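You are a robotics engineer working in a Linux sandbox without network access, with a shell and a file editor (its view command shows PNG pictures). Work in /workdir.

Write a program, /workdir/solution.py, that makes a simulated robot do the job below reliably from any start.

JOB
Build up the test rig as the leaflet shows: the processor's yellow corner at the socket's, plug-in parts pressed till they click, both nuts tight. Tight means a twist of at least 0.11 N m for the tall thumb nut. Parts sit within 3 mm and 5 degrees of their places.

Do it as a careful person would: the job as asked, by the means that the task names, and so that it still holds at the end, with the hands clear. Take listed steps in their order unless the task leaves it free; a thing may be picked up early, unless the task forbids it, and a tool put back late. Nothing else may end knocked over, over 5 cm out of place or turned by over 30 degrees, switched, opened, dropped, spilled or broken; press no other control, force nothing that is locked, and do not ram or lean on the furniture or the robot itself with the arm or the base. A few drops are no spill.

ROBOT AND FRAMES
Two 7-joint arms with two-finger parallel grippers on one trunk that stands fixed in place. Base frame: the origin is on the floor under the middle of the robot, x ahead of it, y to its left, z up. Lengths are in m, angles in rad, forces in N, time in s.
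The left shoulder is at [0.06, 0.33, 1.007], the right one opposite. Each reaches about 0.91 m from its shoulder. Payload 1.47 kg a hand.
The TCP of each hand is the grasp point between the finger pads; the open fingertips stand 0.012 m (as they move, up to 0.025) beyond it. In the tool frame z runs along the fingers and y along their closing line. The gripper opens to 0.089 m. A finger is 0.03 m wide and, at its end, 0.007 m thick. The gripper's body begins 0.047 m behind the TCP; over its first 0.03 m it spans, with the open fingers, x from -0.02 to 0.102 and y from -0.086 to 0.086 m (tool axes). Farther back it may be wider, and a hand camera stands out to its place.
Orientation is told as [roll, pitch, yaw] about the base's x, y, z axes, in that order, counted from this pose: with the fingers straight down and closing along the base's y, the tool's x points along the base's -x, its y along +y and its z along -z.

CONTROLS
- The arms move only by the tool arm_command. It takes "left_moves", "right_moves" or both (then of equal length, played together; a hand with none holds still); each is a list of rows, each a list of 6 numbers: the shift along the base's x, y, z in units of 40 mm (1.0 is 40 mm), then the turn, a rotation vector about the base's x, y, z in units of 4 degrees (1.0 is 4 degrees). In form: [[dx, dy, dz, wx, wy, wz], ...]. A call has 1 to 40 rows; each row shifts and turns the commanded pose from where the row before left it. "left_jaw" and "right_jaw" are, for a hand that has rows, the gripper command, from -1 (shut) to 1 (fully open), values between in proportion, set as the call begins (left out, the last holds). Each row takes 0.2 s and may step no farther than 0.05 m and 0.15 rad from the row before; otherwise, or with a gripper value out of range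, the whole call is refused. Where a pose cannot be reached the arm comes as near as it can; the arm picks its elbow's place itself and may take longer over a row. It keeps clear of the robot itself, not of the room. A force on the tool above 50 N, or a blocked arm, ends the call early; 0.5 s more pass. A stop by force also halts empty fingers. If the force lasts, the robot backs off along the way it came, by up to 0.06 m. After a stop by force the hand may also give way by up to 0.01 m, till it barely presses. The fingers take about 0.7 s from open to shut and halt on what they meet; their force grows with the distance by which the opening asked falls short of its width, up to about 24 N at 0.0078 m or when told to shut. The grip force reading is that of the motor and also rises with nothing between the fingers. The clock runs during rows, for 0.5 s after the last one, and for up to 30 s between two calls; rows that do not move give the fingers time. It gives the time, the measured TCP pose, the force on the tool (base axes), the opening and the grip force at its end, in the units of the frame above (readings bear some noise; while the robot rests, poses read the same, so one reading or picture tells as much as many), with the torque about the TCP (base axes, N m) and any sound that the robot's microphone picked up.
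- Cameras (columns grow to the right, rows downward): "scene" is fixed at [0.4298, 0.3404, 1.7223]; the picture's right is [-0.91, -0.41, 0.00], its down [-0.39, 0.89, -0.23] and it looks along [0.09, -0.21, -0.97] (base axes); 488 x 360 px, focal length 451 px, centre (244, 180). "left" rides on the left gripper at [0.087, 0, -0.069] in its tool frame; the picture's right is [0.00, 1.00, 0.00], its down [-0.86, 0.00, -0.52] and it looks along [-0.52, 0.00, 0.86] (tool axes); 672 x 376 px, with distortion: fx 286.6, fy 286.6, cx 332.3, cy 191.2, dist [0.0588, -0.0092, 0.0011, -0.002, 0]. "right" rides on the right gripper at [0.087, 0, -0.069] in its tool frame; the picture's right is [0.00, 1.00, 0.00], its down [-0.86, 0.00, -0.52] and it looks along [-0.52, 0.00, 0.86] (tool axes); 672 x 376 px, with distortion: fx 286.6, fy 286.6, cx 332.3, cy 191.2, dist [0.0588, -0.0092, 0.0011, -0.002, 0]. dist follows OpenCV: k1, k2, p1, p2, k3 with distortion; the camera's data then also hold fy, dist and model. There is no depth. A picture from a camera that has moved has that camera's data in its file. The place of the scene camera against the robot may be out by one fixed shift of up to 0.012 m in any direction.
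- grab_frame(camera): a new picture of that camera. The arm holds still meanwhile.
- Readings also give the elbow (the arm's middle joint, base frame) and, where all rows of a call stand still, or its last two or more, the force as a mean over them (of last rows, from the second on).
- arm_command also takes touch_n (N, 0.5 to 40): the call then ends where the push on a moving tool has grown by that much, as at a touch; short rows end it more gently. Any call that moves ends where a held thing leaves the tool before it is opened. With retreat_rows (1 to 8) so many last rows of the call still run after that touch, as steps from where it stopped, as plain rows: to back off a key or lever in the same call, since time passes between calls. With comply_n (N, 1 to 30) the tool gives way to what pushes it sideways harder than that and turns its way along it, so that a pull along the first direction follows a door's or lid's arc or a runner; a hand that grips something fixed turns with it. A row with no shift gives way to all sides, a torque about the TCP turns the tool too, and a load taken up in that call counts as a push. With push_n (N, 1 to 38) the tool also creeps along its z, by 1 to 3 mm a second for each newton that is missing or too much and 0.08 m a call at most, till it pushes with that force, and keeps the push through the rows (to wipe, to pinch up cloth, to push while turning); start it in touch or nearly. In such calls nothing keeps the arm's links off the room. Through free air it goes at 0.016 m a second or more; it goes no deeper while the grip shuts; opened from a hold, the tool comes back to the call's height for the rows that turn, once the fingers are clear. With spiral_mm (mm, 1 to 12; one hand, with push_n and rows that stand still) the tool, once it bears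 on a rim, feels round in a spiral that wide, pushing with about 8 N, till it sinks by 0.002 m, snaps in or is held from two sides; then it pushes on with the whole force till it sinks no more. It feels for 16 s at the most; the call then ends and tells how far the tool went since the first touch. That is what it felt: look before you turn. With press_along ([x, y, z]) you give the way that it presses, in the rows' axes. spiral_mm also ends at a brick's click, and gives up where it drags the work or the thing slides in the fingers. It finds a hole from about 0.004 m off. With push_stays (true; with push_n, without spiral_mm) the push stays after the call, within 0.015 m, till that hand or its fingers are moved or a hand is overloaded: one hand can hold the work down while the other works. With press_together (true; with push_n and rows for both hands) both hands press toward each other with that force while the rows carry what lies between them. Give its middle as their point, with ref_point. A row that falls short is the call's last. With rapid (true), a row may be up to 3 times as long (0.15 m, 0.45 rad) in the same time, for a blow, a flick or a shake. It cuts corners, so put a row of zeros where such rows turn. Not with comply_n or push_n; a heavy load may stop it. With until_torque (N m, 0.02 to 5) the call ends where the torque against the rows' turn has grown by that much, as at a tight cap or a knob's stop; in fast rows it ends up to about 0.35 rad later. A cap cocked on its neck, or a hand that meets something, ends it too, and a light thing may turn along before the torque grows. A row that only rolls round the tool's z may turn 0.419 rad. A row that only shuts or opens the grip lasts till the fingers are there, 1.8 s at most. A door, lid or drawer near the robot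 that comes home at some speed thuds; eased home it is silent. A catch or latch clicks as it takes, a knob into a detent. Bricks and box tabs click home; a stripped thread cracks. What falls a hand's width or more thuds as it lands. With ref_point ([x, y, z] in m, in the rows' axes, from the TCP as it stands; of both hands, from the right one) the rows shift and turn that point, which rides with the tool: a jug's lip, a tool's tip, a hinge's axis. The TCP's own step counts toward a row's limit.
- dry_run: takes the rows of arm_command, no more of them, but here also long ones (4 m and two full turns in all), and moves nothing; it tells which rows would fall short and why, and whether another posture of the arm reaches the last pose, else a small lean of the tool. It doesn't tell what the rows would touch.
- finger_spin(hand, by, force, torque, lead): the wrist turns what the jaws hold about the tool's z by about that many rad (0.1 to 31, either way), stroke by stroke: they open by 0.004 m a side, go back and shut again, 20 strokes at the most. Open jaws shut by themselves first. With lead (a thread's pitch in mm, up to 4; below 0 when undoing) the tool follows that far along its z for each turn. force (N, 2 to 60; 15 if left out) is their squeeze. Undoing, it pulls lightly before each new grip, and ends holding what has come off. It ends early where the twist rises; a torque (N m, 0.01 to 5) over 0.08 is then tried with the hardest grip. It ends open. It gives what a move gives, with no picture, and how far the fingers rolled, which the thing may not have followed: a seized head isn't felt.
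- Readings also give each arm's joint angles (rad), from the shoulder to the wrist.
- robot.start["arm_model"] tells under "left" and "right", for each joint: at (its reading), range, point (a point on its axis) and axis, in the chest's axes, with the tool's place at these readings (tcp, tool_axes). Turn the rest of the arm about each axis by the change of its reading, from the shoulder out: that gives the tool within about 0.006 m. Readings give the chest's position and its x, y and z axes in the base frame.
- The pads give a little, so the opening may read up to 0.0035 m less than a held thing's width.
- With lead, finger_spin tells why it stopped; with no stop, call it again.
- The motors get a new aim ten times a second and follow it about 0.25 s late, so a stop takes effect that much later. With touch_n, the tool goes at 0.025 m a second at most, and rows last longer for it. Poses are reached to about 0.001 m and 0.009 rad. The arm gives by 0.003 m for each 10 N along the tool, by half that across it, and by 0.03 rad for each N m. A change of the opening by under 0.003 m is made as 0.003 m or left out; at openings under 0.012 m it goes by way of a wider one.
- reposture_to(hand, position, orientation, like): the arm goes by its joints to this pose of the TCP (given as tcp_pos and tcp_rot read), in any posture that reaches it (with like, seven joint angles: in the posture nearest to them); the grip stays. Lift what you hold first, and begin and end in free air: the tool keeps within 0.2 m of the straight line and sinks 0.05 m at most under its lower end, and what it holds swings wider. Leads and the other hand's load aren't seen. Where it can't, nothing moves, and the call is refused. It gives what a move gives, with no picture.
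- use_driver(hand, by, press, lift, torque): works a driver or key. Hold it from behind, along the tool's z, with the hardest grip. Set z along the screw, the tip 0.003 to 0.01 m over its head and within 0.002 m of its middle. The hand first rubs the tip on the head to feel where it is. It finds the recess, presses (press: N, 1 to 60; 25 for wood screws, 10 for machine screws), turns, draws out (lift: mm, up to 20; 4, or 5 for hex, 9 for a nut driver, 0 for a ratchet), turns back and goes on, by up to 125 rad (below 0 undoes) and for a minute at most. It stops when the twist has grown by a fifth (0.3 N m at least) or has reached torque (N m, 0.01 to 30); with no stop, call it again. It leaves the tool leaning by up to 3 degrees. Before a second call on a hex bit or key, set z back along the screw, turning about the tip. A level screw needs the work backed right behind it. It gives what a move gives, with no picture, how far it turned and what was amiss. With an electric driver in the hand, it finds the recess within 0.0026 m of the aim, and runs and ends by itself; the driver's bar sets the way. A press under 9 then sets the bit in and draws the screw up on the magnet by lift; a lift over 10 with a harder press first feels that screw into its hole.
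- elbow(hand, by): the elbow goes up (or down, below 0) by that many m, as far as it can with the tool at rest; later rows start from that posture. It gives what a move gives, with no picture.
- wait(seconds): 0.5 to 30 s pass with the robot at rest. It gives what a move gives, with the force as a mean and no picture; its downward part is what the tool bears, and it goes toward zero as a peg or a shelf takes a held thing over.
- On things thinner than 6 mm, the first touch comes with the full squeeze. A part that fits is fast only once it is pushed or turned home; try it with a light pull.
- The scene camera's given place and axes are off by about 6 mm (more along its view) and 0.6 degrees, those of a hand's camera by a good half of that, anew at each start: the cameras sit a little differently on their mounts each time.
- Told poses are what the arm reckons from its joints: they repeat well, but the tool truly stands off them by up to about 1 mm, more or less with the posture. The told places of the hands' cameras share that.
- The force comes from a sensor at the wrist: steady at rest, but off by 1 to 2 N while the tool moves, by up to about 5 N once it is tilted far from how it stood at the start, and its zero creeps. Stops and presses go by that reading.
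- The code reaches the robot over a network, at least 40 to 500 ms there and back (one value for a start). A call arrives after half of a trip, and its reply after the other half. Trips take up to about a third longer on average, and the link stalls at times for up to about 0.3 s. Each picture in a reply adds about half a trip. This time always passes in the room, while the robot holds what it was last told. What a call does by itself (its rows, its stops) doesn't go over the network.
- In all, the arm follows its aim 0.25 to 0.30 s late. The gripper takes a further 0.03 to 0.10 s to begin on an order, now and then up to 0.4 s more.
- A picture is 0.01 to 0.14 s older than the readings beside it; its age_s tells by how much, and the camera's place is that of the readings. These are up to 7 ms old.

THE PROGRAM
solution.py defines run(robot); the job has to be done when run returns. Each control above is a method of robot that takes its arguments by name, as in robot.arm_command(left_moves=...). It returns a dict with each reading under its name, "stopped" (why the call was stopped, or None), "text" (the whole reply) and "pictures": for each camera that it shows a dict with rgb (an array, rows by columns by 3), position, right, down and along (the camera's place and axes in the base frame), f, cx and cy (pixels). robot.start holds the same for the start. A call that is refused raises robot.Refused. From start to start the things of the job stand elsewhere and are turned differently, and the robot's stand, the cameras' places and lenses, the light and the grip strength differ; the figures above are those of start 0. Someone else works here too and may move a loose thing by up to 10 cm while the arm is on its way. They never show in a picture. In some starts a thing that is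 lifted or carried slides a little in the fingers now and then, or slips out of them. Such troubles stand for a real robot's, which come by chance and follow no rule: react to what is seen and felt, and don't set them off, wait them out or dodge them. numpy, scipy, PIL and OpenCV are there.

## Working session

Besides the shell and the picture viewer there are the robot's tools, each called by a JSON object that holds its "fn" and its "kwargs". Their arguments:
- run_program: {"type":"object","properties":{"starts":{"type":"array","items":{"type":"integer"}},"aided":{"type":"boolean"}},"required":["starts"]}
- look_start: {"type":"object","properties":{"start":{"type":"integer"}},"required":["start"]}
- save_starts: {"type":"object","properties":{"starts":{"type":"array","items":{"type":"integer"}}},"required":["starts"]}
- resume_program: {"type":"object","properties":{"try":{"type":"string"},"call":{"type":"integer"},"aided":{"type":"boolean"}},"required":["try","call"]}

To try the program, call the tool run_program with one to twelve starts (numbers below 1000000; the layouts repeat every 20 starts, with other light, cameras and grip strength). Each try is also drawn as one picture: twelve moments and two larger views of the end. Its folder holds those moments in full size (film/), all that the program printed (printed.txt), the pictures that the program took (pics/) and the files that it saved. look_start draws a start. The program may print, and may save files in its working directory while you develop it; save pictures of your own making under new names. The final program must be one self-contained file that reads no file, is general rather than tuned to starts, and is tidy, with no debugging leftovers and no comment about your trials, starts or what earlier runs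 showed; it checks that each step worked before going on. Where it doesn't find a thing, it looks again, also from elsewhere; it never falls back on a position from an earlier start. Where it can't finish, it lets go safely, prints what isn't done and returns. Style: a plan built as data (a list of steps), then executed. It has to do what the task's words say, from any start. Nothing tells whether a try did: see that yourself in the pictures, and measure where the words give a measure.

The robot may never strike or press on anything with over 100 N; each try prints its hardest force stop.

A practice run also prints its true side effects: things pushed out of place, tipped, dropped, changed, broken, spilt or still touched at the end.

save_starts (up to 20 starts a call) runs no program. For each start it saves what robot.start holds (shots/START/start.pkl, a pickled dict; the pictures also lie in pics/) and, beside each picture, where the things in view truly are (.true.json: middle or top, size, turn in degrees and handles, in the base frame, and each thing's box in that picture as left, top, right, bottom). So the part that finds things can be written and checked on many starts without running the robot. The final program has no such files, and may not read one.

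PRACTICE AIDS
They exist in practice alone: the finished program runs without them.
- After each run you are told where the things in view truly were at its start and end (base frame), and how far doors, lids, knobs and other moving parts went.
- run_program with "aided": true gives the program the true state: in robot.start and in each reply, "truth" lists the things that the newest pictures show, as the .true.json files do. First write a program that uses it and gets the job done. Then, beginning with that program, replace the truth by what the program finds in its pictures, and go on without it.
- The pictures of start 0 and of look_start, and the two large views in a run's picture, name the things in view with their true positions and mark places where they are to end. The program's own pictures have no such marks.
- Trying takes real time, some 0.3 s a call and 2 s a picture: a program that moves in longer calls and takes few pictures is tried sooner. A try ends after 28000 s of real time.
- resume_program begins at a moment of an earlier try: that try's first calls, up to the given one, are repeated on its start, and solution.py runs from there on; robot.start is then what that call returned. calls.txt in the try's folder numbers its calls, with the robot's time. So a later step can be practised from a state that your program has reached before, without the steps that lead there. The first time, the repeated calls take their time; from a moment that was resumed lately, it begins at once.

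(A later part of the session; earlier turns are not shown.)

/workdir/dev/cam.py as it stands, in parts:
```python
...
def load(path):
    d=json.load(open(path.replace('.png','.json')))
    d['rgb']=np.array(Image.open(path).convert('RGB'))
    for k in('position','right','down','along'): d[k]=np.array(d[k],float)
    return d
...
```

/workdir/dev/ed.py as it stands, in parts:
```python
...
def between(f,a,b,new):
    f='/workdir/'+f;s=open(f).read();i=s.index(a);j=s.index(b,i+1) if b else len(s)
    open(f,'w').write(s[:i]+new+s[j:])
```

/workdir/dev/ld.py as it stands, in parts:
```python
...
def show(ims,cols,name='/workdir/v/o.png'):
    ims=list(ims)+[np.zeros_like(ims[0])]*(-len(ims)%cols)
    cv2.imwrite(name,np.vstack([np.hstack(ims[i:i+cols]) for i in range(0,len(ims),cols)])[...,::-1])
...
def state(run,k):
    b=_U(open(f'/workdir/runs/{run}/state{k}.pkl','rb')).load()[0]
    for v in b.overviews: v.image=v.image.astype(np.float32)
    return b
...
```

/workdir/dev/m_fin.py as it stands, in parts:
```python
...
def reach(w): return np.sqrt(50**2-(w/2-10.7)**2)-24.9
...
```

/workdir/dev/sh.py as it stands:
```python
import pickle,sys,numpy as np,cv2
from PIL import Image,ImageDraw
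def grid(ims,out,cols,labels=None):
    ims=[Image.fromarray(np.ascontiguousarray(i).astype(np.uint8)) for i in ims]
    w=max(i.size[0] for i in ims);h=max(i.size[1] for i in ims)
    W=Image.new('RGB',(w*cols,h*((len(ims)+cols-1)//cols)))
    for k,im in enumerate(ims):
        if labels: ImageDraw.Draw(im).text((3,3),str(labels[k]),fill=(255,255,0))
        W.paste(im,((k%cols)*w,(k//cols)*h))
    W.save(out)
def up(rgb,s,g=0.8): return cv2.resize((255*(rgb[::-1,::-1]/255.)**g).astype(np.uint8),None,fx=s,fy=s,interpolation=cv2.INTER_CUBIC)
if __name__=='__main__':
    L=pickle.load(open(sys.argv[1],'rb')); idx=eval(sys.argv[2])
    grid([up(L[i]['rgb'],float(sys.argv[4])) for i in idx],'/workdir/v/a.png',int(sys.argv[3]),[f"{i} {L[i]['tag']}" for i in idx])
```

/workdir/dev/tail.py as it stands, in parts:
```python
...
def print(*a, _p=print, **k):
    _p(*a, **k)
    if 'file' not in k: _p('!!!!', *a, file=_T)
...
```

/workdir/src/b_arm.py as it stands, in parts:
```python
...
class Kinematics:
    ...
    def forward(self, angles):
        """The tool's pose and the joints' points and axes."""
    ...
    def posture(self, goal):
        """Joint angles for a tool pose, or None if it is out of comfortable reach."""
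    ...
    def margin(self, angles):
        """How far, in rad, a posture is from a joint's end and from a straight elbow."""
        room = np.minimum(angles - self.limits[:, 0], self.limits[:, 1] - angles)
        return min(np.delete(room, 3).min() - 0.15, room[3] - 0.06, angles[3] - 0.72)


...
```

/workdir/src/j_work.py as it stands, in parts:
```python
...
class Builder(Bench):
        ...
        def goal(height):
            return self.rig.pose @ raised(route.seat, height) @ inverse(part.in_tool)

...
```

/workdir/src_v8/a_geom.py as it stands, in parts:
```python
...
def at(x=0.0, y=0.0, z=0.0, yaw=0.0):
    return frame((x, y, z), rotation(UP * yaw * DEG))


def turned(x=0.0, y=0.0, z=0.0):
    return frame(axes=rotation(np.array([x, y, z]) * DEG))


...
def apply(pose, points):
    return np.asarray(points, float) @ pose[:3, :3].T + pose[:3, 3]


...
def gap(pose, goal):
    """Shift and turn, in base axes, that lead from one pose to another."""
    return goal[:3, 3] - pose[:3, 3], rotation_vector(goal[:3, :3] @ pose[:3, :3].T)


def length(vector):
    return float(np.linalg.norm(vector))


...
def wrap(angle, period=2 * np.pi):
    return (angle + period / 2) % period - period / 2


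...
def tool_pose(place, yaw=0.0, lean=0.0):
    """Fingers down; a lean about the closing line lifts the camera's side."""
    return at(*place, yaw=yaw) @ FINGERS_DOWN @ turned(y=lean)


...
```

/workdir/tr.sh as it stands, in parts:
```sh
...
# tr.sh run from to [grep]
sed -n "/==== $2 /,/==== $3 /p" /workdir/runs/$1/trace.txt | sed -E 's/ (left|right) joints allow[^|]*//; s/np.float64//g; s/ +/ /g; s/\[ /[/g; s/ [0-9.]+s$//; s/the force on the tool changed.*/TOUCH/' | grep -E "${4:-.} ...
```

```bash
cd /workdir && cat src/j_work.py dev/tail.py dev/ld.py dev/ed.py; ls runs
```

```text
# ---------------------------------------------------------------- the work

ATTEMPTS = 8
NUT_TORQUE = 0.15  # N m
NUT_PITCH = 0.7
PLUG_FORCE = 20  # N
STUCK_WEIGHT = 2.3  # N; no part weighs as much


class Builder(Bench):
    def route_for(self, step):
        """A route to the seat if there is one, else to a place on the table from which there may be one."""
        part = self.parts[step.name]
        obstacles = [*self.besides(part), self.easel]
        route = best_route(part, step, self.arms, obstacles, to_seat(step, self.rig))
        if route:
            route.seat = frame(step.seat[:3, 3], (inverse(self.rig.pose) @ route.target)[:3, :3])
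            return route
        spots = self.free_spots()
        for resting in (at(), frame(axes=levelled(part)[:3, :3])):
            route = best_route(part, step, self.arms, obstacles, to_table(part.shape, resting, spots))
            if route:
                return route
        raise Trouble(f"there is no way to take the {part.name}")

    # ------------------------------------------------------------ taking

    def sight(self, part, arm, wide=False):
        """Refines the pose of a part that is about to be taken. One in a pocket sits where the pocket is."""
        view = self.look(arm)
        self.track(self.base_of(part), view, wide)
        if part.on is not None:
            seen = fit([part], [view], self.besides(part), (0.7, 0.7, 0.05, 0.05, 0.05, 1), reaches=(4, 2))
            if seen.quality < 0.3:
                part.lost = True
                raise Trouble(f"the {part.name} is not in its place")
            if part.on.shape is not HOLDER:
                seen.move([part])
        elif part.pose[2, 2] < 0.9:
            turn = at(*part.middle) @ turned(z=180) @ at(*-part.middle)
            as_is, about = [fit(moved([part], motion), [view], self.besides(part), (2, 2, 0.3, 0.01, 0.01, 3), reaches=(4, 2))
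                            for motion in (np.eye(4), turn)]
            if about.quality > as_is.quality + 0.03:
                part.pose = about.motion @ turn @ part.pose

    def take(self, part, route):
        arm, planned = route.arm, Thing(part.name, part.shape, part.pose)
        self.travel(arm, carried(part.pose @ route.grip))
        arm.grip(route.opening)
        over = part.vertices[:, 2].max() - fingers(part.pose @ route.grip, 20)[0].vertices[:, 2].min()
        for room in (15, 4):
            self.sight(part, arm, wide=True)
            if length(part.middle - planned.middle) > 8 or angle_between(part.pose, planned.pose) > 12:
                raise Trouble(f"the {part.name} lies otherwise than planned")
            arm.move(raised(part.pose @ route.grip, over + room))
        self.sight(part, arm)
        if arm.feel(part.pose @ route.grip) > 2.5:
            raise Trouble(f"the fingers met something on the way to the {part.name}")
        unloaded = arm.reading("force")
        arm.grip(0)
        off = untwist(inverse(arm.pose) @ part.pose @ route.grip)
        note("closed", off[:3], off[3:] / DEG, arm.reading("force") - unloaded, arm.reading("wrist_torque"))
        in_tool, down = twist(off * (1, 0, 1, 0, 1, 0)) @ inverse(route.grip), arm.pose
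        if self.grips(route):
            arm.move(raised(down, 9), 3)
            note("lifted", arm.reading("force") - unloaded)
            if unloaded[2] - arm.reading("force")[2] < STUCK_WEIGHT:
                part.on, part.in_tool = arm, in_tool
                return
            arm.feel(down)
        arm.grip(route.opening)
        raise Trouble(f"the {part.name} did not come up as planned")

    @staticmethod
    def grips(route):
        return max(0.5, route.hold.width - 4) < route.arm.opening < route.hold.width + 2

    # ------------------------------------------------------------ putting

    def bring(self, part, target):
        self.travel(part.on, carried(target @ inverse(part.in_tool), [Thing(part.name, part.shape, target)]))

    def let_go(self, part, route, base):
        arm = part.on
        self.in_hand(arm)
        arm.grip(route.release)
        part.on = base
        arm.move(raised(arm.pose, 45), 15)

    def set_down(self, part, route):
        arm = part.on
        self.bring(part, route.target)
        goal = route.target @ inverse(part.in_tool)
        arm.move(raised(goal, 25))
        if arm.feel(raised(goal, 4)) > 8:
            raise Trouble("the place on the table is not free")
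        arm.feel(raised(goal, -4), 2, 1)
        self.let_go(part, route, None)
        part.pose = levelled(part)

    def install(self, step, part, route):
        arm = part.on

        def goal(height):
            return self.rig.pose @ raised(route.seat, height) @ inverse(part.in_tool)

        def height():
            return arm.pose[2, 3] - goal(0)[2, 3]

        self.bring(part, self.rig.pose @ route.seat)
        for room in (25, 10):
            self.track(self.rig, self.look(arm), wide=True)
            arm.move(goal(step.lead_in + room))
        self.track(self.rig, self.look(arm))
        if arm.feel(goal(step.lead_in + 4)) < 1.5:
            arm.settle(goal(step.lead_in + 4), part.in_tool[:3, 3])
        note("aimed", untwist(inverse(self.rig.pose @ route.seat) @ arm.pose @ part.in_tool)[:3])
        clicks = self.link.clicks
        arm.feel(goal(-3), 2.5, 1.5)
        note("touch", height(), arm.reading("force"))
        if step.fixing != "drop" and height() > step.lead_in - 1.5:
            arm.push(8, spiral_mm=3)
            note("spiral", height())
        if step.fixing == "screw":
            self.tighten(arm)
            note("tight", height())
        elif step.fixing == "plug":
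            self.press_home(arm, clicks)
            note("pressed", height(), untwist(inverse(self.rig.pose @ route.seat) @ arm.pose @ part.in_tool)[:3])
        self.let_go(part, route, self.rig)
        part.pose = self.rig.pose @ route.seat
        view = self.look(arm)
        self.track(self.rig, view)
        seen = fit([part], [view], self.besides(part), (0.7, 0.7, 1.5, 2, 2, 2), reaches=(6, 3, 2))
        if seen.quality < 0.3 or step.fixing == "plug" and self.link.clicks == clicks:
            raise Trouble(f"the {part.name} is not in its seat")

    def press_home(self, arm, clicks):
        for attempt in range(3):
            if self.link.clicks > clicks:
                break
            if attempt:
                arm.wiggle()
                note("wiggled")
            arm.push(PLUG_FORCE + 2 * attempt)
        arm.push(1.5, (STILL,) * 5)

    def tighten(self, arm):
        for _ in range(5):
            stopped = self.link.call("finger_spin", hand=arm.side, by=31, force=15, torque=NUT_TORQUE, lead=NUT_PITCH)["stopped"]
            arm.aim = arm.pose
            if stopped:
                return
        raise Trouble("the nut does not come tight")

    def carry_out(self, step):
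        part, route = self.parts[step.name], None
        for _ in range(ATTEMPTS):
            try:
                for base in (self.rig, self.base_of(part)):
                    if base.lost:
                        self.find_again(base)
                if not isinstance(part.on, Arm):
                    route = self.route_for(step)
                    self.take(part, route)
                if route.seat is not None:
                    self.install(step, part, route)
                    return True
                self.set_down(part, route)
            except Trouble as trouble:
                print(f"{step.name}: {trouble}")
                if isinstance(part.on, Arm) and not self.grips(route):
                    self.in_hand(part.on)
                    print("DROPPED", part.middle)
                    self.look(part.on)
                    self.overview(part.on, [part.middle[:2] - (80, 0), part.middle[:2] + (40, 0)])
                    part.on, part.lost = None, True
                    return False
                if part.on is self.rig or part.lost and part.on:
                    return False
        return False


def run(robot):
    builder = Builder(robot)
    builder.get_bearings()
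    for step in PLAN:
        if not builder.carry_out(step):
            print("not done:", step.name)
            break
    builder.overview(builder.arms[1], [builder.rig.middle[:2]])


# ======== dev tail
import pickle as _pk, time as _tm, sys as _sys, os as _os, traceback as _tb
np.set_printoptions(suppress=True, precision=2, linewidth=200)
_T = open('trace.txt', 'w', buffering=1); _N = [0, 0]; _B = [None]; _FITS = []
def note(*a): print('   *', *[round(x, 2) if isinstance(x, float) else x for x in a], file=_T)
def _d(six): return np.r_[six[:3], six[3:] / DEG]
class _Rob:
    def __init__(s, r): s.r = r; s.start = r.start; s.Refused = r.Refused
    def __getattr__(s, n):
        if n.startswith('__') or n == 'r': raise AttributeError(n)
        def f(**k):
            try: rep = getattr(s.r, n)(**k)
            except s.r.Refused as e:
                print('REFUSED', n, e, file=_T); raise
            _N[0] += 1
            if n == 'grab_frame':
                _N[1] += 1; p = rep['pictures'][k['camera']]; p['n'] = _N[0]
                cv2.imwrite(f'p{_N[0]}.png', p['rgb'][..., ::-1], [cv2.IMWRITE_PNG_COMPRESSION, 1])
                print(_N[0], 'pic', k['camera'], *[(t['centre'], t.get('yaw'), t.get('tilt')) for t in rep.get('truth', []) if _B[0] and _B[0] in t['name']], file=_T); return rep
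            h = k.get('hand') or ('left' if 'left_moves' in k else 'right')
            o = {a: (round(b, 2) if isinstance(b, float) else b) for a, b in k.items() if not a.endswith('moves') and a not in ('hand', 'position', 'orientation', 'like', 'press_along')}
            extra = ' | '.join(l for l in rep['text'].split('\n') if not l.startswith(('time', 'left_', 'right_', 'chest', 'left joints', 'right joints', 'stops so')) and l.strip())
            print(_N[0], f"{rep['time']:.0f}s", n[:4], h[0], o or '', np.array(rep[h + '_tcp_pos']) * 1000, 'F', np.array(rep[h + '_force']), 'w', round(rep[h + '_width'] * 1000, 1), extra[:400], file=_T)
            return rep
        return f
_vi = View.__init__
def _vinit(s, picture, *a):
    _vi(s, picture, *a); s.meta = ({k: v for k, v in picture.items() if k != 'rgb'}, a)
View.__init__ = _vinit
_fit = fit
def fit(things, views, others, spread, about=None, reaches=(6, 3, 2)):
    t = _tm.process_time(); r = _fit(things, views, others, spread, about, reaches)
    who = _sys._getframe(1).f_code.co_name
    if who != 'search':
        sh = {id(v): k for k, v in globals().items() if isinstance(v, Shape)}
        _FITS.append(dict(who=who, things=[(x.name, sh[id(x.shape)], x.pose) for x in things], others=[(x.name, sh[id(x.shape)], x.pose) for x in others], views=[(v.meta, v.pose) for v in views], spread=spread, about=about, reaches=reaches, motion=r.motion))
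        print(f'     fit#{len(_FITS) - 1} {who} {things[0].name} q{r.quality:.2f} n{r.count}', _d(r.change), f'{_tm.process_time() - t:.1f}s', file=_T)
    return r
_search = search
def search(things, *a, **k):
    r = _search(things, *a, **k); print('     search', things[0].name, round(r[0], 2), r[1] is not None and (r[1][:2, 3], round(heading(r[1]))), file=_T); return r
_best_route = best_route
def best_route(part, *a, **k):
    t = _tm.process_time(); r = _best_route(part, *a, **k)
    print('     route', r and (r.arm.side, round(r.cost, 1), 'w', r.hold.width, 'lean', round(lean_of(part.pose @ r.grip)), round(lean_of(r.target @ r.grip)), 'yaw', round(heading(part.pose @ r.grip @ FINGERS_DOWN)), round(heading(r.target @ r.grip @ FINGERS_DOWN)), r.opening, r.release, r.target[:3, 3]), f'{_tm.process_time() - t:.1f}s', file=_T); return r
_cal = calibrate
def calibrate(arm, *a):
    _cal(arm, *a); note('mount', arm.side, _d(untwist(inverse(CAMERA_MOUNT) @ arm.mount)))
class _P(_pk.Pickler):
    def persistent_id(s, o):
        if isinstance(o, Shape): return next(k for k, v in globals().items() if v is o)
        if isinstance(o, _Rob): return 'ROBOT'
        if isinstance(o, type) and globals().get(o.__name__) is o: return o.__name__
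class _U(_pk.Unpickler):
    def persistent_load(s, k): return globals()[k]
def _save(b, name):
    keep = [(v, v.image) for v in b.overviews]
    for v, im in keep: v.image = im.astype(np.float16)
    rep = b.link.reply; b.link.reply = {k: v for k, v in rep.items() if k != 'pictures'}
    with open(name, 'wb') as f: _P(f).dump((b, _N[0]))
    b.link.reply = rep
    for v, im in keep: v.image = im
_co = Builder.carry_out
def _carry(s, step):
    k = [x.name for x in PLAN].index(step.name)
    if k < _FROM: return True
    if k >= _UNTIL: return False
    if k == 0: note('easel', s.easel.pose[:2, 3], heading(s.easel.pose), 'rig', s.rig.pose[:2, 3], [a.balance for a in s.arms], [k for k in s.link.reply if not k.startswith(('left', 'right'))])
    _B[0] = dict(processor='test processor', cooler='processor cooler').get(step.name, step.name.replace('first ', '').replace('second ', ''))
    print(f'==== {k} {step.name} (call {_N[0]})', file=_T); _save(s, f'state{k}.pkl'); return _co(s, step)
Builder.carry_out = _carry
_run = run; _FROM = 0; _UNTIL = int('@UNTIL@'); _STATE = '@STATE@'
def print(*a, _p=print, **k):
    _p(*a, **k)
    if 'file' not in k: _p('!!!!', *a, file=_T)
def run(robot):
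    global ROBOT, _FROM
    ROBOT = _Rob(robot)
    if _STATE:
        b, _N[0] = _U(open(_STATE, 'rb')).load(); _FROM = int(_STATE.split('state')[-1][:-4])
        for v in b.overviews: v.image = v.image.astype(np.float32)
        Builder.__init__ = lambda s, r: s.__dict__.update(b.__dict__); Builder.get_bearings = lambda s: None
    try: _run(ROBOT)
    except Exception: print(_tb.format_exc()[-900:])
    finally: _pk.dump(_FITS, open('fits.pkl', 'wb')); print('cpu', round(_tm.process_time()))
import glob,pickle,sys
for f in sorted(glob.glob('/workdir/src/[a-z]_*.py')): exec(compile(open(f).read(),f,'exec'))
from sh import grid,up
np.set_printoptions(suppress=True,precision=2,linewidth=170)
def data5():
    L=pickle.load(open('/workdir/runs/005_start11/log.pkl','rb'));V=[]
    M={h:pickle.load(open(f'/workdir/dev/mount_{h}.pkl','rb')) for h in('left','right')};k={'left':0,'right':0}
    for p in L:
        h=p['hand'];d=M[h][0]
        if p['tag']=='rig': d=M[h][1][k[h]];k[h]+=1
        v=View(p,p['tool'],p['opening'],CAMERA_MOUNT@twist(np.r_[d[:3],d[3:]/1000]),np.array([1.06,1.02,1.005] if h=='left' else [1.04,1.037,1.05]));v.tag=p['tag'];v.tool=p['tool'];v.opening=p['opening'];v.hand=h;v.fingers=fingers(p["tool"],p["opening"]);V.append(v)
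    return V
def ortho(V,T,xs,ys,z,s,gridmm=10):
    X,Y=np.meshgrid(np.arange(xs[1],xs[0],-s),np.arange(ys[1],ys[0],-s),indexing='ij')
    P=apply(T,np.stack([X,Y,np.full_like(X,z)],-1));st=[]
    for v in V:
        px=v.project(P);im=cv2.remap(v.image,px.astype(np.float32),None,cv2.INTER_CUBIC);im[~v.inside(px)]=np.nan
        im[(px[...,1]>235)&(np.abs(np.abs(px[...,0]-332)-130)<50)]=np.nan;st.append(im)
    import warnings;warnings.simplefilter('ignore')
    im=np.nan_to_num(np.nanmedian(st,0));im=np.ascontiguousarray((255*np.clip(im/255,0,1)**0.65).astype(np.uint8))
    for x in range(int(np.ceil(xs[0]/gridmm))*gridmm,int(xs[1])+1,gridmm):
        r=int(round((xs[1]-x)/s));cv2.putText(im,str(x),(0,r-2),0,0.4,(255,255,0),1)
        for y in range(int(np.ceil(ys[0]/gridmm))*gridmm,int(ys[1])+1,gridmm):
            c=int(round((ys[1]-y)/s));cv2.circle(im,(c,r),1,(255,0,255),-1);cv2.putText(im,str(y),(c-10,10),0,0.4,(255,255,0),1)
    return im
def crops(V,c,r,n=6,size=330,g=0.65):
    out=[]
    for k,v in enumerate(V):
        p=v.project(np.array(c,float));d=length(v.pose[:3,3]-c);q=r/d*v.focal*1.15
        if not v.inside(p,q*0.4) or (p[1]>245 and abs(abs(p[0]-332)-140)<55): continue
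        M=np.array([[-size/2/q,0,size/2+p[0]*size/2/q],[0,-size/2/q,size/2+p[1]*size/2/q]])
        im=cv2.warpAffine((255*(v.image/255)**g).astype(np.uint8),M,(size,size),flags=cv2.INTER_CUBIC)
        cv2.putText(im,str(k),(3,14),0,0.5,(255,255,0),1);out.append((d,im))
    out.sort(key=lambda t:t[0]);out=[o[1] for o in out[:n]]
    return out+[np.zeros((size,size,3))]*(n-len(out))
def world5():
    TP=at(379.5,183.3,740,2.31);TT=at(275,-206.8,740)
    L=[('rig',RIG,at(380.5,-30.3,740,-3.22)),('holder',HOLDER,TP),('tray',TRAY,TT),('long',LONG_SINK,at(409.46,-288.7,746,5.5)@turned(y=90)),('square',SQUARE_SINK,at(538.14,-195.5,740,-4.6)),
    ('cpu',PROCESSOR,TT@at(0,0,18)),('cooler',COOLER,at(359.6,-214.1,740,1.33)),('nut',NUT,at(254.7,-257.6,748)),('nut2',NUT,at(293,-293.7,748)),('fan',FAN,at(475.4,-222.2,740,11.45)),
    ('m1',MEMORY,TP@at(-20,0,8)),('m2',MEMORY,TP@at(22,0,8)),('beeper',BEEPER,TP@at(-120,43,8)),('start',STARTER,TP@at(-120,-37,8)),('display',DISPLAY,TP@at(-70.2,43,8)@turned(y=-1.5)),('clock',CLOCK,TP@at(-70.2,-37,8)@turned(y=-1)),
    ('gfx',GRAPHICS,TP@at(120,6,8)@turned(y=-1.8)),('net',NETWORK,TP@at(68.2,38,8)@turned(y=-2)),('flash',FLASH,TP@at(68.2,-47,8)@turned(y=-1.7))]
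    return [Thing(*l) for l in L]
def fits(run): return pickle.load(open(f'/workdir/runs/{run}/fits.pkl','rb'))
def fview(run,v):
    (p,a),pose=v;p=dict(p,rgb=cv2.imread(f"/workdir/runs/{run}/p{p['n']}.png")[...,::-1]);w=View(p,*a);w.pose=pose;w.n=p['n'];return w
def fthings(L): return [Thing(n,globals()[s],p) for n,s,p in L]
def crop(v,c,r,size=400,things=(),others=(),g=0.7,col=(0,255,255)):
    p=v.project(np.array(c,float));d=length(v.pose[:3,3]-c);q=r/d*v.focal;k=size/2/q
    M=np.array([[k,0,size/2-p[0]*k],[0,k,size/2-p[1]*k]])
    im=cv2.warpAffine((255*np.clip(v.image/255,0,1)**g).astype(np.uint8),M,(size,size),flags=cv2.INTER_CUBIC)
    for t in things:
        e=Edges(v,t,[o for o in (*things,*others) if o is not t],2)
        if len(e.points):
            for x in e.pixels@M[:,:2].T+M[:,2]: cv2.circle(im,tuple(int(round(a)) for a in x),1,col,-1)
    cv2.putText(im,str(getattr(v,'n','')),(3,14),0,0.5,(255,255,0),1);return im
def show(ims,cols,name='/workdir/v/o.png'):
    ims=list(ims)+[np.zeros_like(ims[0])]*(-len(ims)%cols)
    cv2.imwrite(name,np.vstack([np.hstack(ims[i:i+cols]) for i in range(0,len(ims),cols)])[...,::-1])
def fshow(run,ks,r=40,size=330,both=True):
    F=fits(run);out=[]
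    for k in ks:
        f=F[k];v=fview(run,f['views'][0]);T=moved(fthings(f['things']),f['motion'])
        if both: out.append(crop(v,T[0].middle,r,size))
        out.append(crop(v,T[0].middle,r,size,T,fthings(f['others'])))
    return out
class _U(pickle.Unpickler):
    def persistent_load(s,k): return globals().get(k)
def state(run,k):
    b=_U(open(f'/workdir/runs/{run}/state{k}.pkl','rb')).load()[0]
    for v in b.overviews: v.image=v.image.astype(np.float32)
    return b
def spotmap(b):
    seen,cov=mosaic(b.overviews,0);sh=sharpened(seen)
    im=np.clip(128+seen*200,0,255).astype(np.uint8);im2=np.clip(128+sh*600,0,255).astype(np.uint8)
    for c,p in b.free_spots(): cv2.circle(im,tuple(int(a) for a in ((p-AREA[0])/CELL)[::-1]),16,(255,0,0),1)
    return np.ascontiguousarray(im[::-1,::-1]),np.ascontiguousarray(im2[::-1,::-1])
def sub(f,*pairs):
    f='/workdir/'+f;s=open(f).read()
    for a,b in zip(pairs[::2],pairs[1::2]):
        assert s.count(a)==1,(f,s.count(a),a);s=s.replace(a,b)
    open(f,'w').write(s)
def between(f,a,b,new):
    f='/workdir/'+f;s=open(f).read();i=s.index(a);j=s.index(b,i+1) if b else len(s)
    open(f,'w').write(s[:i]+new+s[j:])
002_start0
003_start11
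004_start11
005_start11
006_start0
006_start13
006_start17
006_start4
006_start6
006_start9
007_start0
007_start11
007_start2
007_start5
008_start0
008_start11
008_start2
008_start5
009_start1
009_start3
009_start7
009_start8
010_start10
010_start12
010_start13
010_start14
010_start15
010_start16
010_start17
010_start18
010_start19
010_start4
010_start6
010_start9
```

```bash
cd /workdir && for r in 009_start3 010_start10 010_start12 010_start4 010_start13; do echo "#### $r"; grep -n -B9 -A8 'left the tool' runs/$r/trace.txt | sed -E 's/ (left|right) joints allow[^|]*//; s/np.float64//g; s/ +/ /g; s/\[ /[/g' | grep -v 'fit#' | cut -c1-260; done
```

```text
#### 009_start3
744-446 933s arm_ l [521.7 312.6 836.1] F [-0.3 -0.3 0. ] w 15.3 
745-447 pic left ([0.518, 0.309, 0.778], -90.0, 2)
748-448 935s arm_ l {'touch_n': 3.0} [522.7 312.4 810.7] F [0.1 -0.3 0.4] w 15.3 
749-449 936s arm_ l {'left_jaw': -1.0} [522.7 312.4 810.9] F [0.2 -0.4 0.5] w 1.7 
750- * closed [0.48 -0.13 0.3 ] [0.1 -0.09 0.17] [0.1 -0.1 0.1] [0.04 0.02 0. ]
751-450 938s arm_ l [522.8 312.6 820. ] F [-0.3 -0.2 -0.3] w 1.7 
752- * lifted [-0.4 0.1 -0.7]
753:451 939s arm_ l [522.2 312.6 913.8] F [-0.1 -0.1 -0.1] w 0.0 stopped in row 5 (left hand): the held thing left the tool; the commanded pose is now the measured one
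754:!!!! network card: stopped in row 5 (left hand): the held thing left the tool; the commanded pose is now the measured one
755-!!!! DROPPED [517.65 309.27 879.71]
756-452 942s repo l [399.5 310.5 1036.3] F [0. -0.1 0.2] w 0.0 
757-453 pic left ([0.501, 0.307, 0.754], -100.0, 86)
758-454 944s repo l [518.8 310.2 1036.2] F [-0.2 -0.1 0. ] w 0.0 
759-455 pic left ([0.501, 0.307, 0.754], -100.0, 86)
760-!!!! not done: network card
761-456 947s repo l [330.5 479.5 999.4] F [-0.2 -0.1 0.2] w 0.0 
762-!!!! cpu 108
#### 010_start10
276-160 247s arm_ r [355.6 -248.6 809.5] F [0.2 -0.1 -0.2] w 31.7 
277-161 pic right ([0.356, -0.248, 0.764], 94.0, 0) ([0.397, -0.282, 0.764], 94.0, 0)
280-162 249s arm_ r {'touch_n': 3.0} [356.4 -248.4 796.7] F [0.2 -0.4 -0.1] w 31.7 
281-163 250s arm_ r {'right_jaw': -1.0} [356.5 -248.4 796.7] F [0.2 -0.2 -0.1] w 18.0 
282- * closed [-0.1 0.3 0.08] [0.31 0.08 -0.05] [0. 0.2 0. ] [0.04 0.02 0. ]
283-164 252s arm_ r [356.2 -248.2 805.8] F [0. -0.3 -0.8] w 18.0 
284- * lifted [-0.2 0.1 -0.7]
285:165 253s arm_ r [355.3 -248.5 897.4] F [0.2 -0.5 -0.5] w 0.0 stopped in row 5 (right hand): the held thing left the tool; the commanded pose is now the measured one
286:!!!! first thumb nut: stopped in row 5 (right hand): the held thing left the tool; the commanded pose is now the measured one
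287-!!!! DROPPED [355.16 -248.59 865.05]
288-166 pic right ([0.352, -0.228, 0.756], 6.0, 84) ([0.396, -0.281, 0.764], 94.0, 0)
289-167 255s repo r [318.9 -240.5 1035.3] F [0.3 -0.1 -0.3] w 0.0 
290-168 pic right ([0.352, -0.228, 0.756], 6.0, 84) ([0.396, -0.281, 0.764], 94.0, 0)
291-169 256s repo r [356.9 -253.3 1036.1] F [0.2 -0.2 -0.3] w 0.0 
292-170 pic right ([0.352, -0.228, 0.756], 6.0, 84) ([0.396, -0.281, 0.764], 94.0, 0)
293-!!!! not done: first thumb nut
294-171 259s repo r [511.3 -46.7 1035.8] F [0.3 -0.4 -0.1] w 0.0 
#### 010_start12
240-139 241s arm_ r [625.4 -185. 792.8] F [-0.3 0.1 0.2] w 68.8 
241-140 pic right ([0.625, -0.185, 0.752], 137.0, 0)
243-141 243s arm_ r {'touch_n': 3.0} [625. -185. 772.4] F [-0.2 0.1 0.2] w 68.8 
244-142 245s arm_ r {'right_jaw': -1.0} [625.1 -185. 772.3] F [-0.3 -0.4 0.4] w 54.8 
245- * closed [0.46 -0.31 0.07] [0.11 -0.28 0.03] [-0.1 -0.5 0.2] [0.06 -0.04 0. ]
246-143 246s arm_ r [625. -185.1 781.8] F [0. 0.2 -1.3] w 54.8 
247- * lifted [0.2 0.1 -1.5]
248:144 248s arm_ r [624.6 -185.4 868.6] F [-0.3 -0.1 -0.2] w 0.0 stopped in row 5 (right hand): the held thing left the tool; the commanded pose is now the measured one
249:!!!! cooler: stopped in row 5 (right hand): the held thing left the tool; the commanded pose is now the measured one
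250-!!!! DROPPED [624.83 -185.76 848.09]
251-145 pic right ([0.624, -0.186, 0.752], 138.0, 0)
252-146 249s arm_ r [624.2 -185.4 882.5] F [-0.2 -0.1 0.1] w 0.0 
253-147 251s repo r [506.4 -191.5 1036.2] F [0.2 0.1 0. ] w 0.0 
254-148 pic right ([0.624, -0.186, 0.752], 138.0, 0)
255-149 253s repo r [627. -190.6 1035.1] F [-0.1 0.1 0.1] w 0.0 
256-150 pic right ([0.624, -0.186, 0.752], 138.0, 0)
257-!!!! not done: cooler
#### 010_start4
153-85 168s arm_ l [447.6 -44.8 786.5] F [0.2 -0.8 0.3] w 26.1 
154-86 pic left ([0.448, -0.045, 0.749], 45.0, 0)
156-87 169s arm_ l {'touch_n': 3.0} [447.8 -45.2 769.6] F [0.1 -0.4 0.1] w 26.1 
157-88 170s arm_ l {'left_jaw': -1.0} [447.8 -45.2 769.4] F [0. -0.2 0.3] w 12.0 
158- * closed [0.47 0.33 -0.17] [-0.11 -0.06 -0.11] [-0.1 0.2 0.2] [0.02 -0.02 0.01]
159-89 172s arm_ l [448. -45.4 778.4] F [0.1 -0.3 -0.3] w 12.0 
160- * lifted [0. 0.1 -0.4]
161-90 174s arm_ l [447.2 -44.9 880.3] F [0. -0.3 -0.3] w 12.0 
162:91 178s repo l [607.7 82.2 880.1] F [0.2 -0.2 -0.1] w 0.0 heard: thud | stopped (left hand): the held thing left the tool; the commanded pose is now the measured one
163:!!!! long heat sink: stopped (left hand): the held thing left the tool; the commanded pose is now the measured one
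164-!!!! DROPPED [607.74 82.59 859.4 ]
165-92 pic left ([0.605, 0.079, 0.772], -100.0, 0)
166-93 181s repo l [490.5 91.9 1036.8] F [0.3 -0.2 0.1] w 0.0 
167-94 pic left ([0.605, 0.079, 0.772], -100.0, 0)
168-95 182s repo l [610.8 90.3 1036.5] F [0.1 -0.2 0. ] w 0.0 
169-96 pic left ([0.605, 0.079, 0.772], -100.0, 0)
170-!!!! not done: long heat sink
171-97 184s repo l [329.7 480.3 1000.1] F [0.1 -0.4 0.2] w 0.0 
#### 010_start13
492-300 pic left ([0.511, 0.339, 0.765], 176.0, 0) ([0.484, 0.054, 0.778], -90.0, 0)
495-301 740s arm_ l {'touch_n': 3.0} [511.2 339.9 784.5] F [0.6 0.2 -0.3] w 20.0 
496-302 740s arm_ l {'left_jaw': -1.0} [511.1 340.1 785.1] F [0.8 0.1 -0.1] w 6.4 
497- * closed [0.33 -0.02 -0.17] [-0.15 -0.1 -0.06] [0.2 -0.1 0.2] [-0.03 0.11 -0.03]
498-303 742s arm_ l [511.1 340. 794.1] F [0.8 0.4 -0.4] w 6.4 
499- * lifted [0.2 0.2 -0.1]
500-304 744s arm_ l [510.9 340.1 888.3] F [0.6 0.3 -0.4] w 6.4 
501:305 745s repo l [524.6 257.9 889.6] F [-0.3 -1.4 -0.7] w 0.0 heard: thud | stopped (left hand): the held thing left the tool; the commanded pose is now the measured one
502:!!!! second memory module: stopped (left hand): the held thing left the tool; the commanded pose is now the measured one
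503-!!!! DROPPED [525.17 256.57 868.35]
504-306 pic left ([0.514, 0.289, 0.757], 176.0, 90) ([0.484, 0.054, 0.778], -90.0, 0)
505-307 748s repo l [407.1 259.6 1036.4] F [2.6 0.3 1.2] w 0.0 
506-308 pic left ([0.514, 0.289, 0.757], 175.0, 90) ([0.484, 0.054, 0.778], -90.0, 0)
507-309 750s repo l [526.2 258.9 1035.9] F [2.6 0.2 1.2] w 0.0 
508-310 pic left ([0.514, 0.289, 0.757], 175.0, 90) ([0.484, 0.054, 0.778], -90.0, 0)
509-!!!! not done: second memory module
510-311 752s repo l [329.3 480.4 1000.3] F [0.3 0.5 0. ] w 0.0 
```

```bash
cd /workdir && python - <<'E'
import pickle,numpy as np,glob
np.set_printoptions(suppress=True,precision=3,linewidth=170)
s=pickle.load(open(sorted(glob.glob('shots/*/start.pkl'))[0],'rb'))
for h in('left','right'):
    m=s['arm_model'][h]
    for k in range(7): print(h,k,np.array(m['range'][k]),round(m['at'][k],2),np.array(m['point'][k]),np.array(m['axis'][k]))
E
cat > dev/x.py <<'E'
exec(open('/workdir/dev/ld.py').read())
ims=[]
for r,n in(('009_start3',455),('010_start10',170),('010_start4',96),('010_start13',310)):
    ims.append(cv2.imread(f'/workdir/runs/{r}/p{n}.png')[::-1,::-1,::-1])
show(ims,2)
E
cd dev && python x.py; du -sh /workdir/runs; df -h /workdir | tail -1
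```

```text
left 0 [-3.054  3.054] -0.87 [0.06 0.33 0.  ] [ 0.  0. -1.]
left 1 [-2.025  2.059] -0.26 [0.06 0.33 0.  ] [-0.762  0.648  0.   ]
left 2 [-3.054  3.054] 0.47 [0.012 0.274 0.283] [ 0.164  0.193 -0.968]
left 3 [-0.052  3.159] 2.03 [0.059 0.292 0.295] [-0.391  0.913  0.116]
left 4 [-3.054  3.054] 0.12 [0.382 0.431 0.294] [-0.885 -0.408  0.223]
left 5 [-1.658  3.107] 1.35 [0.382 0.431 0.294] [-0.418  0.908 -0.   ]
left 6 [-3.054  3.054] 2.71 [0.451 0.463 0.197] [0. 0. 1.]
right 0 [-3.054  3.054] 0.66 [ 0.06 -0.33  0.  ] [0. 0. 1.]
right 1 [-2.025  2.059] -0.19 [ 0.06 -0.33  0.  ] [-0.611  0.792  0.   ]
right 2 [-3.054  3.054] 0.03 [ 0.015 -0.365  0.287] [-0.153 -0.118  0.981]
right 3 [-0.052  3.159] 1.93 [ 0.055 -0.332  0.298] [-0.63   0.776 -0.005]
right 4 [-3.054  3.054] 0.0 [ 0.327 -0.111  0.319] [ 0.767  0.621 -0.162]
right 5 [-1.658  3.107] 1.41 [ 0.327 -0.111  0.319] [-0.63   0.776 -0.003]
right 6 [-3.054  3.054] -2.46 [ 0.387 -0.063  0.222] [ 0.004 -0.001 -1.   ]
3.8G	/workdir/runs
/dev/vda        252G  5.2G   76G   7% /
```

View /workdir/v/o.png

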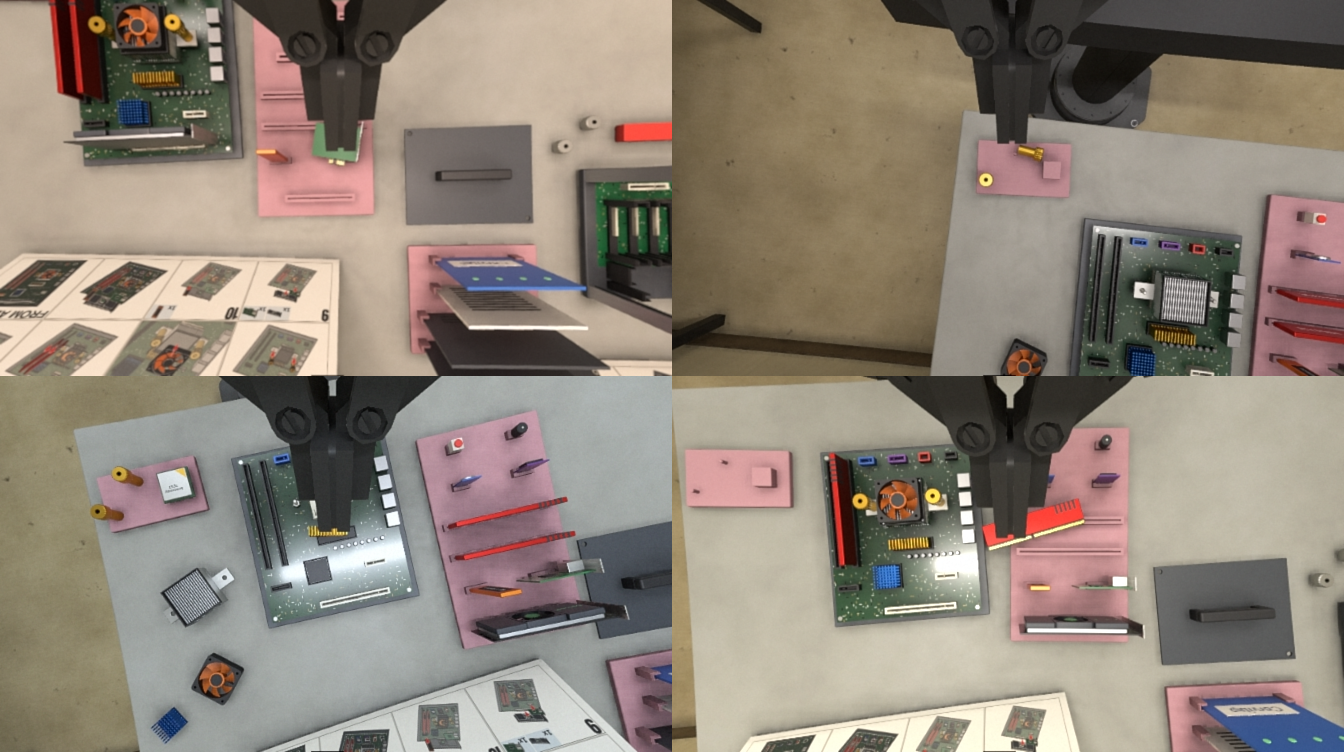

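```bash
cd /workdir && cp -r src src_v10 && cat > dev/x.py <<'E'
from ed import *
between('src/b_arm.py','    def posture(self, goal):','    def margin(self, angles):','''    def posture(self, goal):
        """Joint angles for a tool pose, or None if it is out of comfortable reach."""
        wrist = apply(goal, (0, 0, -247)) - self.shoulder
        if length(wrist) > 730 or wrist[0] < 130:
            return None
        angles, free = self.first_guess(goal, np.arctan2(wrist[1], wrist[0])), [0, 1, 3, 4, 5, 6]
        for _ in range(30):
            pose, points, axes = self.forward(angles)
            shift, turn = gap(pose, goal)
            error = np.r_[shift / 300, turn]
            if length(error) < 1e-3:
                angles[6] = wrap(angles[6])
                return angles if self.margin(angles) > 0 else None
            jacobian = np.c_[np.cross(axes, pose[:3, 3] - points) / 300, axes][free].T
            step = jacobian.T @ np.linalg.solve(jacobian @ jacobian.T + 1e-3 * np.eye(6), error)
            angles[free] += step / max(1, np.abs(step).max() / 0.5)
        return None

    def first_guess(self, goal, bearing):
        """A half-stretched arm whose three wrist joints, one by one, turn the tool toward the goal."""
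        angles = np.array([self.mirror * bearing, 0.2, 0, 1.7, 0, 1.3, 0])
        for joint, column in ((4, 2), (5, 2), (6, 0)):
            pose, _, axes = self.forward(angles)
            now, wanted = np.cross(axes[joint], pose[:3, column]), np.cross(axes[joint], goal[:3, column])
            angles[joint] += np.arctan2(np.cross(now, wanted) @ axes[joint], now @ wanted)
        return angles

''')
E
cd dev && python x.py && cat > x.py <<'E'
exec(open('/workdir/dev/ld.py').read())
import time
b=state('010_start13',8)
old={}
exec(open('/workdir/src_v10/a_geom.py').read()+open('/workdir/src_v10/b_arm.py').read(),old)
rng=np.random.default_rng(0);n=[0,0,0,0];t=time.time()
for k in range(600):
    a=b.arms[k%2];g=tool_pose(rng.uniform((250,-350,770),(800,400,1000)),rng.uniform(-180,180),rng.uniform(-25,50))
    p=a.kinematics.posture(g);q=old['Kinematics'].posture(a.kinematics,g)
    n[(p is None)*2+(q is None)]+=1
    if p is not None and q is not None and np.abs(p-q).max()>0.02: print('diff',p,q)
print(n,time.time()-t)
for a in b.arms:
  for elev in (45,0,-20,-45):
    for roll in (0,90,180,270):
        g=at(430,0,1000)@turned(x=-(90-elev)*a.outward)@tool_pose((0,0,0),roll)
        print(a.side,elev,roll,g[:3,2],a.kinematics.posture(g))
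E
python x.py
```

```text
[347, 0, 1, 252] 3.5139150619506836
left 45 0 [ 0.   -0.71 -0.71] None
left 45 90 [ 0.   -0.71 -0.71] [ 0.51 -0.15  0.    2.3   0.99  0.83 -1.71]
left 45 180 [ 0.   -0.71 -0.71] [ 0.51 -0.15  0.    2.3   0.99  0.83 -0.14]
left 45 270 [ 0.   -0.71 -0.71] [ 0.51 -0.15  0.    2.3   0.99  0.83  1.43]
left 0 0 [ 0. -1. -0.] [0.25 0.07 0.   2.44 1.78 1.43 2.18]
left 0 90 [ 0. -1. -0.] [ 0.25  0.07  0.    2.44  1.78  1.43 -2.53]
left 0 180 [ 0. -1. -0.] [ 0.25  0.07  0.    2.44  1.78  1.43 -0.96]
left 0 270 [ 0. -1. -0.] [0.25 0.07 0.   2.44 1.78 1.43 0.61]
left -20 0 [ 0.   -0.94  0.34] [0.21 0.33 0.   2.42 1.9  1.81 1.97]
left -20 90 [ 0.   -0.94  0.34] [ 0.21  0.33  0.    2.42  1.9   1.81 -2.74]
left -20 180 [ 0.   -0.94  0.34] [ 0.21  0.33  0.    2.42  1.9   1.81 -1.17]
left -20 270 [ 0.   -0.94  0.34] [0.21 0.33 0.   2.42 1.9  1.81 0.4 ]
left -45 0 [ 0.   -0.71  0.71] [0.29 0.69 0.   2.26 2.02 2.29 1.81]
left -45 90 [ 0.   -0.71  0.71] [ 0.29  0.69  0.    2.27  2.02  2.29 -2.9 ]
left -45 180 [ 0.   -0.71  0.71] [ 0.29  0.69  0.    2.27  2.02  2.29 -1.33]
left -45 270 [ 0.   -0.71  0.71] [0.29 0.69 0.   2.27 2.02 2.29 0.24]
right 45 0 [ 0.    0.71 -0.71] None
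right 45 90 [ 0.    0.71 -0.71] [ 0.5  -0.15  0.    2.3   0.99  0.83  1.43]
right 45 180 [ 0.    0.71 -0.71] [ 0.5  -0.15  0.    2.3   0.99  0.83 -0.14]
right 45 270 [ 0.    0.71 -0.71] [ 0.5  -0.15  0.    2.3   0.99  0.83 -1.71]
right 0 0 [ 0.  1. -0.] [0.25 0.07 0.   2.44 1.77 1.43 2.18]
right 0 90 [ 0.  1. -0.] [0.25 0.07 0.   2.44 1.77 1.43 0.61]
right 0 180 [ 0.  1. -0.] [ 0.25  0.07  0.    2.44  1.77  1.43 -0.96]
right 0 270 [ 0.  1. -0.] [ 0.25  0.07  0.    2.44  1.77  1.43 -2.53]
right -20 0 [0.   0.94 0.34] [0.21 0.33 0.   2.41 1.9  1.81 1.97]
right -20 90 [0.   0.94 0.34] [0.21 0.33 0.   2.41 1.9  1.81 0.4 ]
right -20 180 [0.   0.94 0.34] [ 0.21  0.33  0.    2.42  1.9   1.81 -1.17]
right -20 270 [0.   0.94 0.34] [ 0.21  0.33  0.    2.42  1.9   1.81 -2.74]
right -45 0 [0.   0.71 0.71] [0.28 0.69 0.   2.26 2.02 2.29 1.81]
right -45 90 [0.   0.71 0.71] [0.28 0.69 0.   2.26 2.02 2.29 0.24]
right -45 180 [0.   0.71 0.71] [ 0.28  0.69  0.    2.27  2.02  2.29 -1.33]
right -45 270 [0.   0.71 0.71] [ 0.28  0.69  0.    2.27  2.02  2.29 -2.9 ]
```

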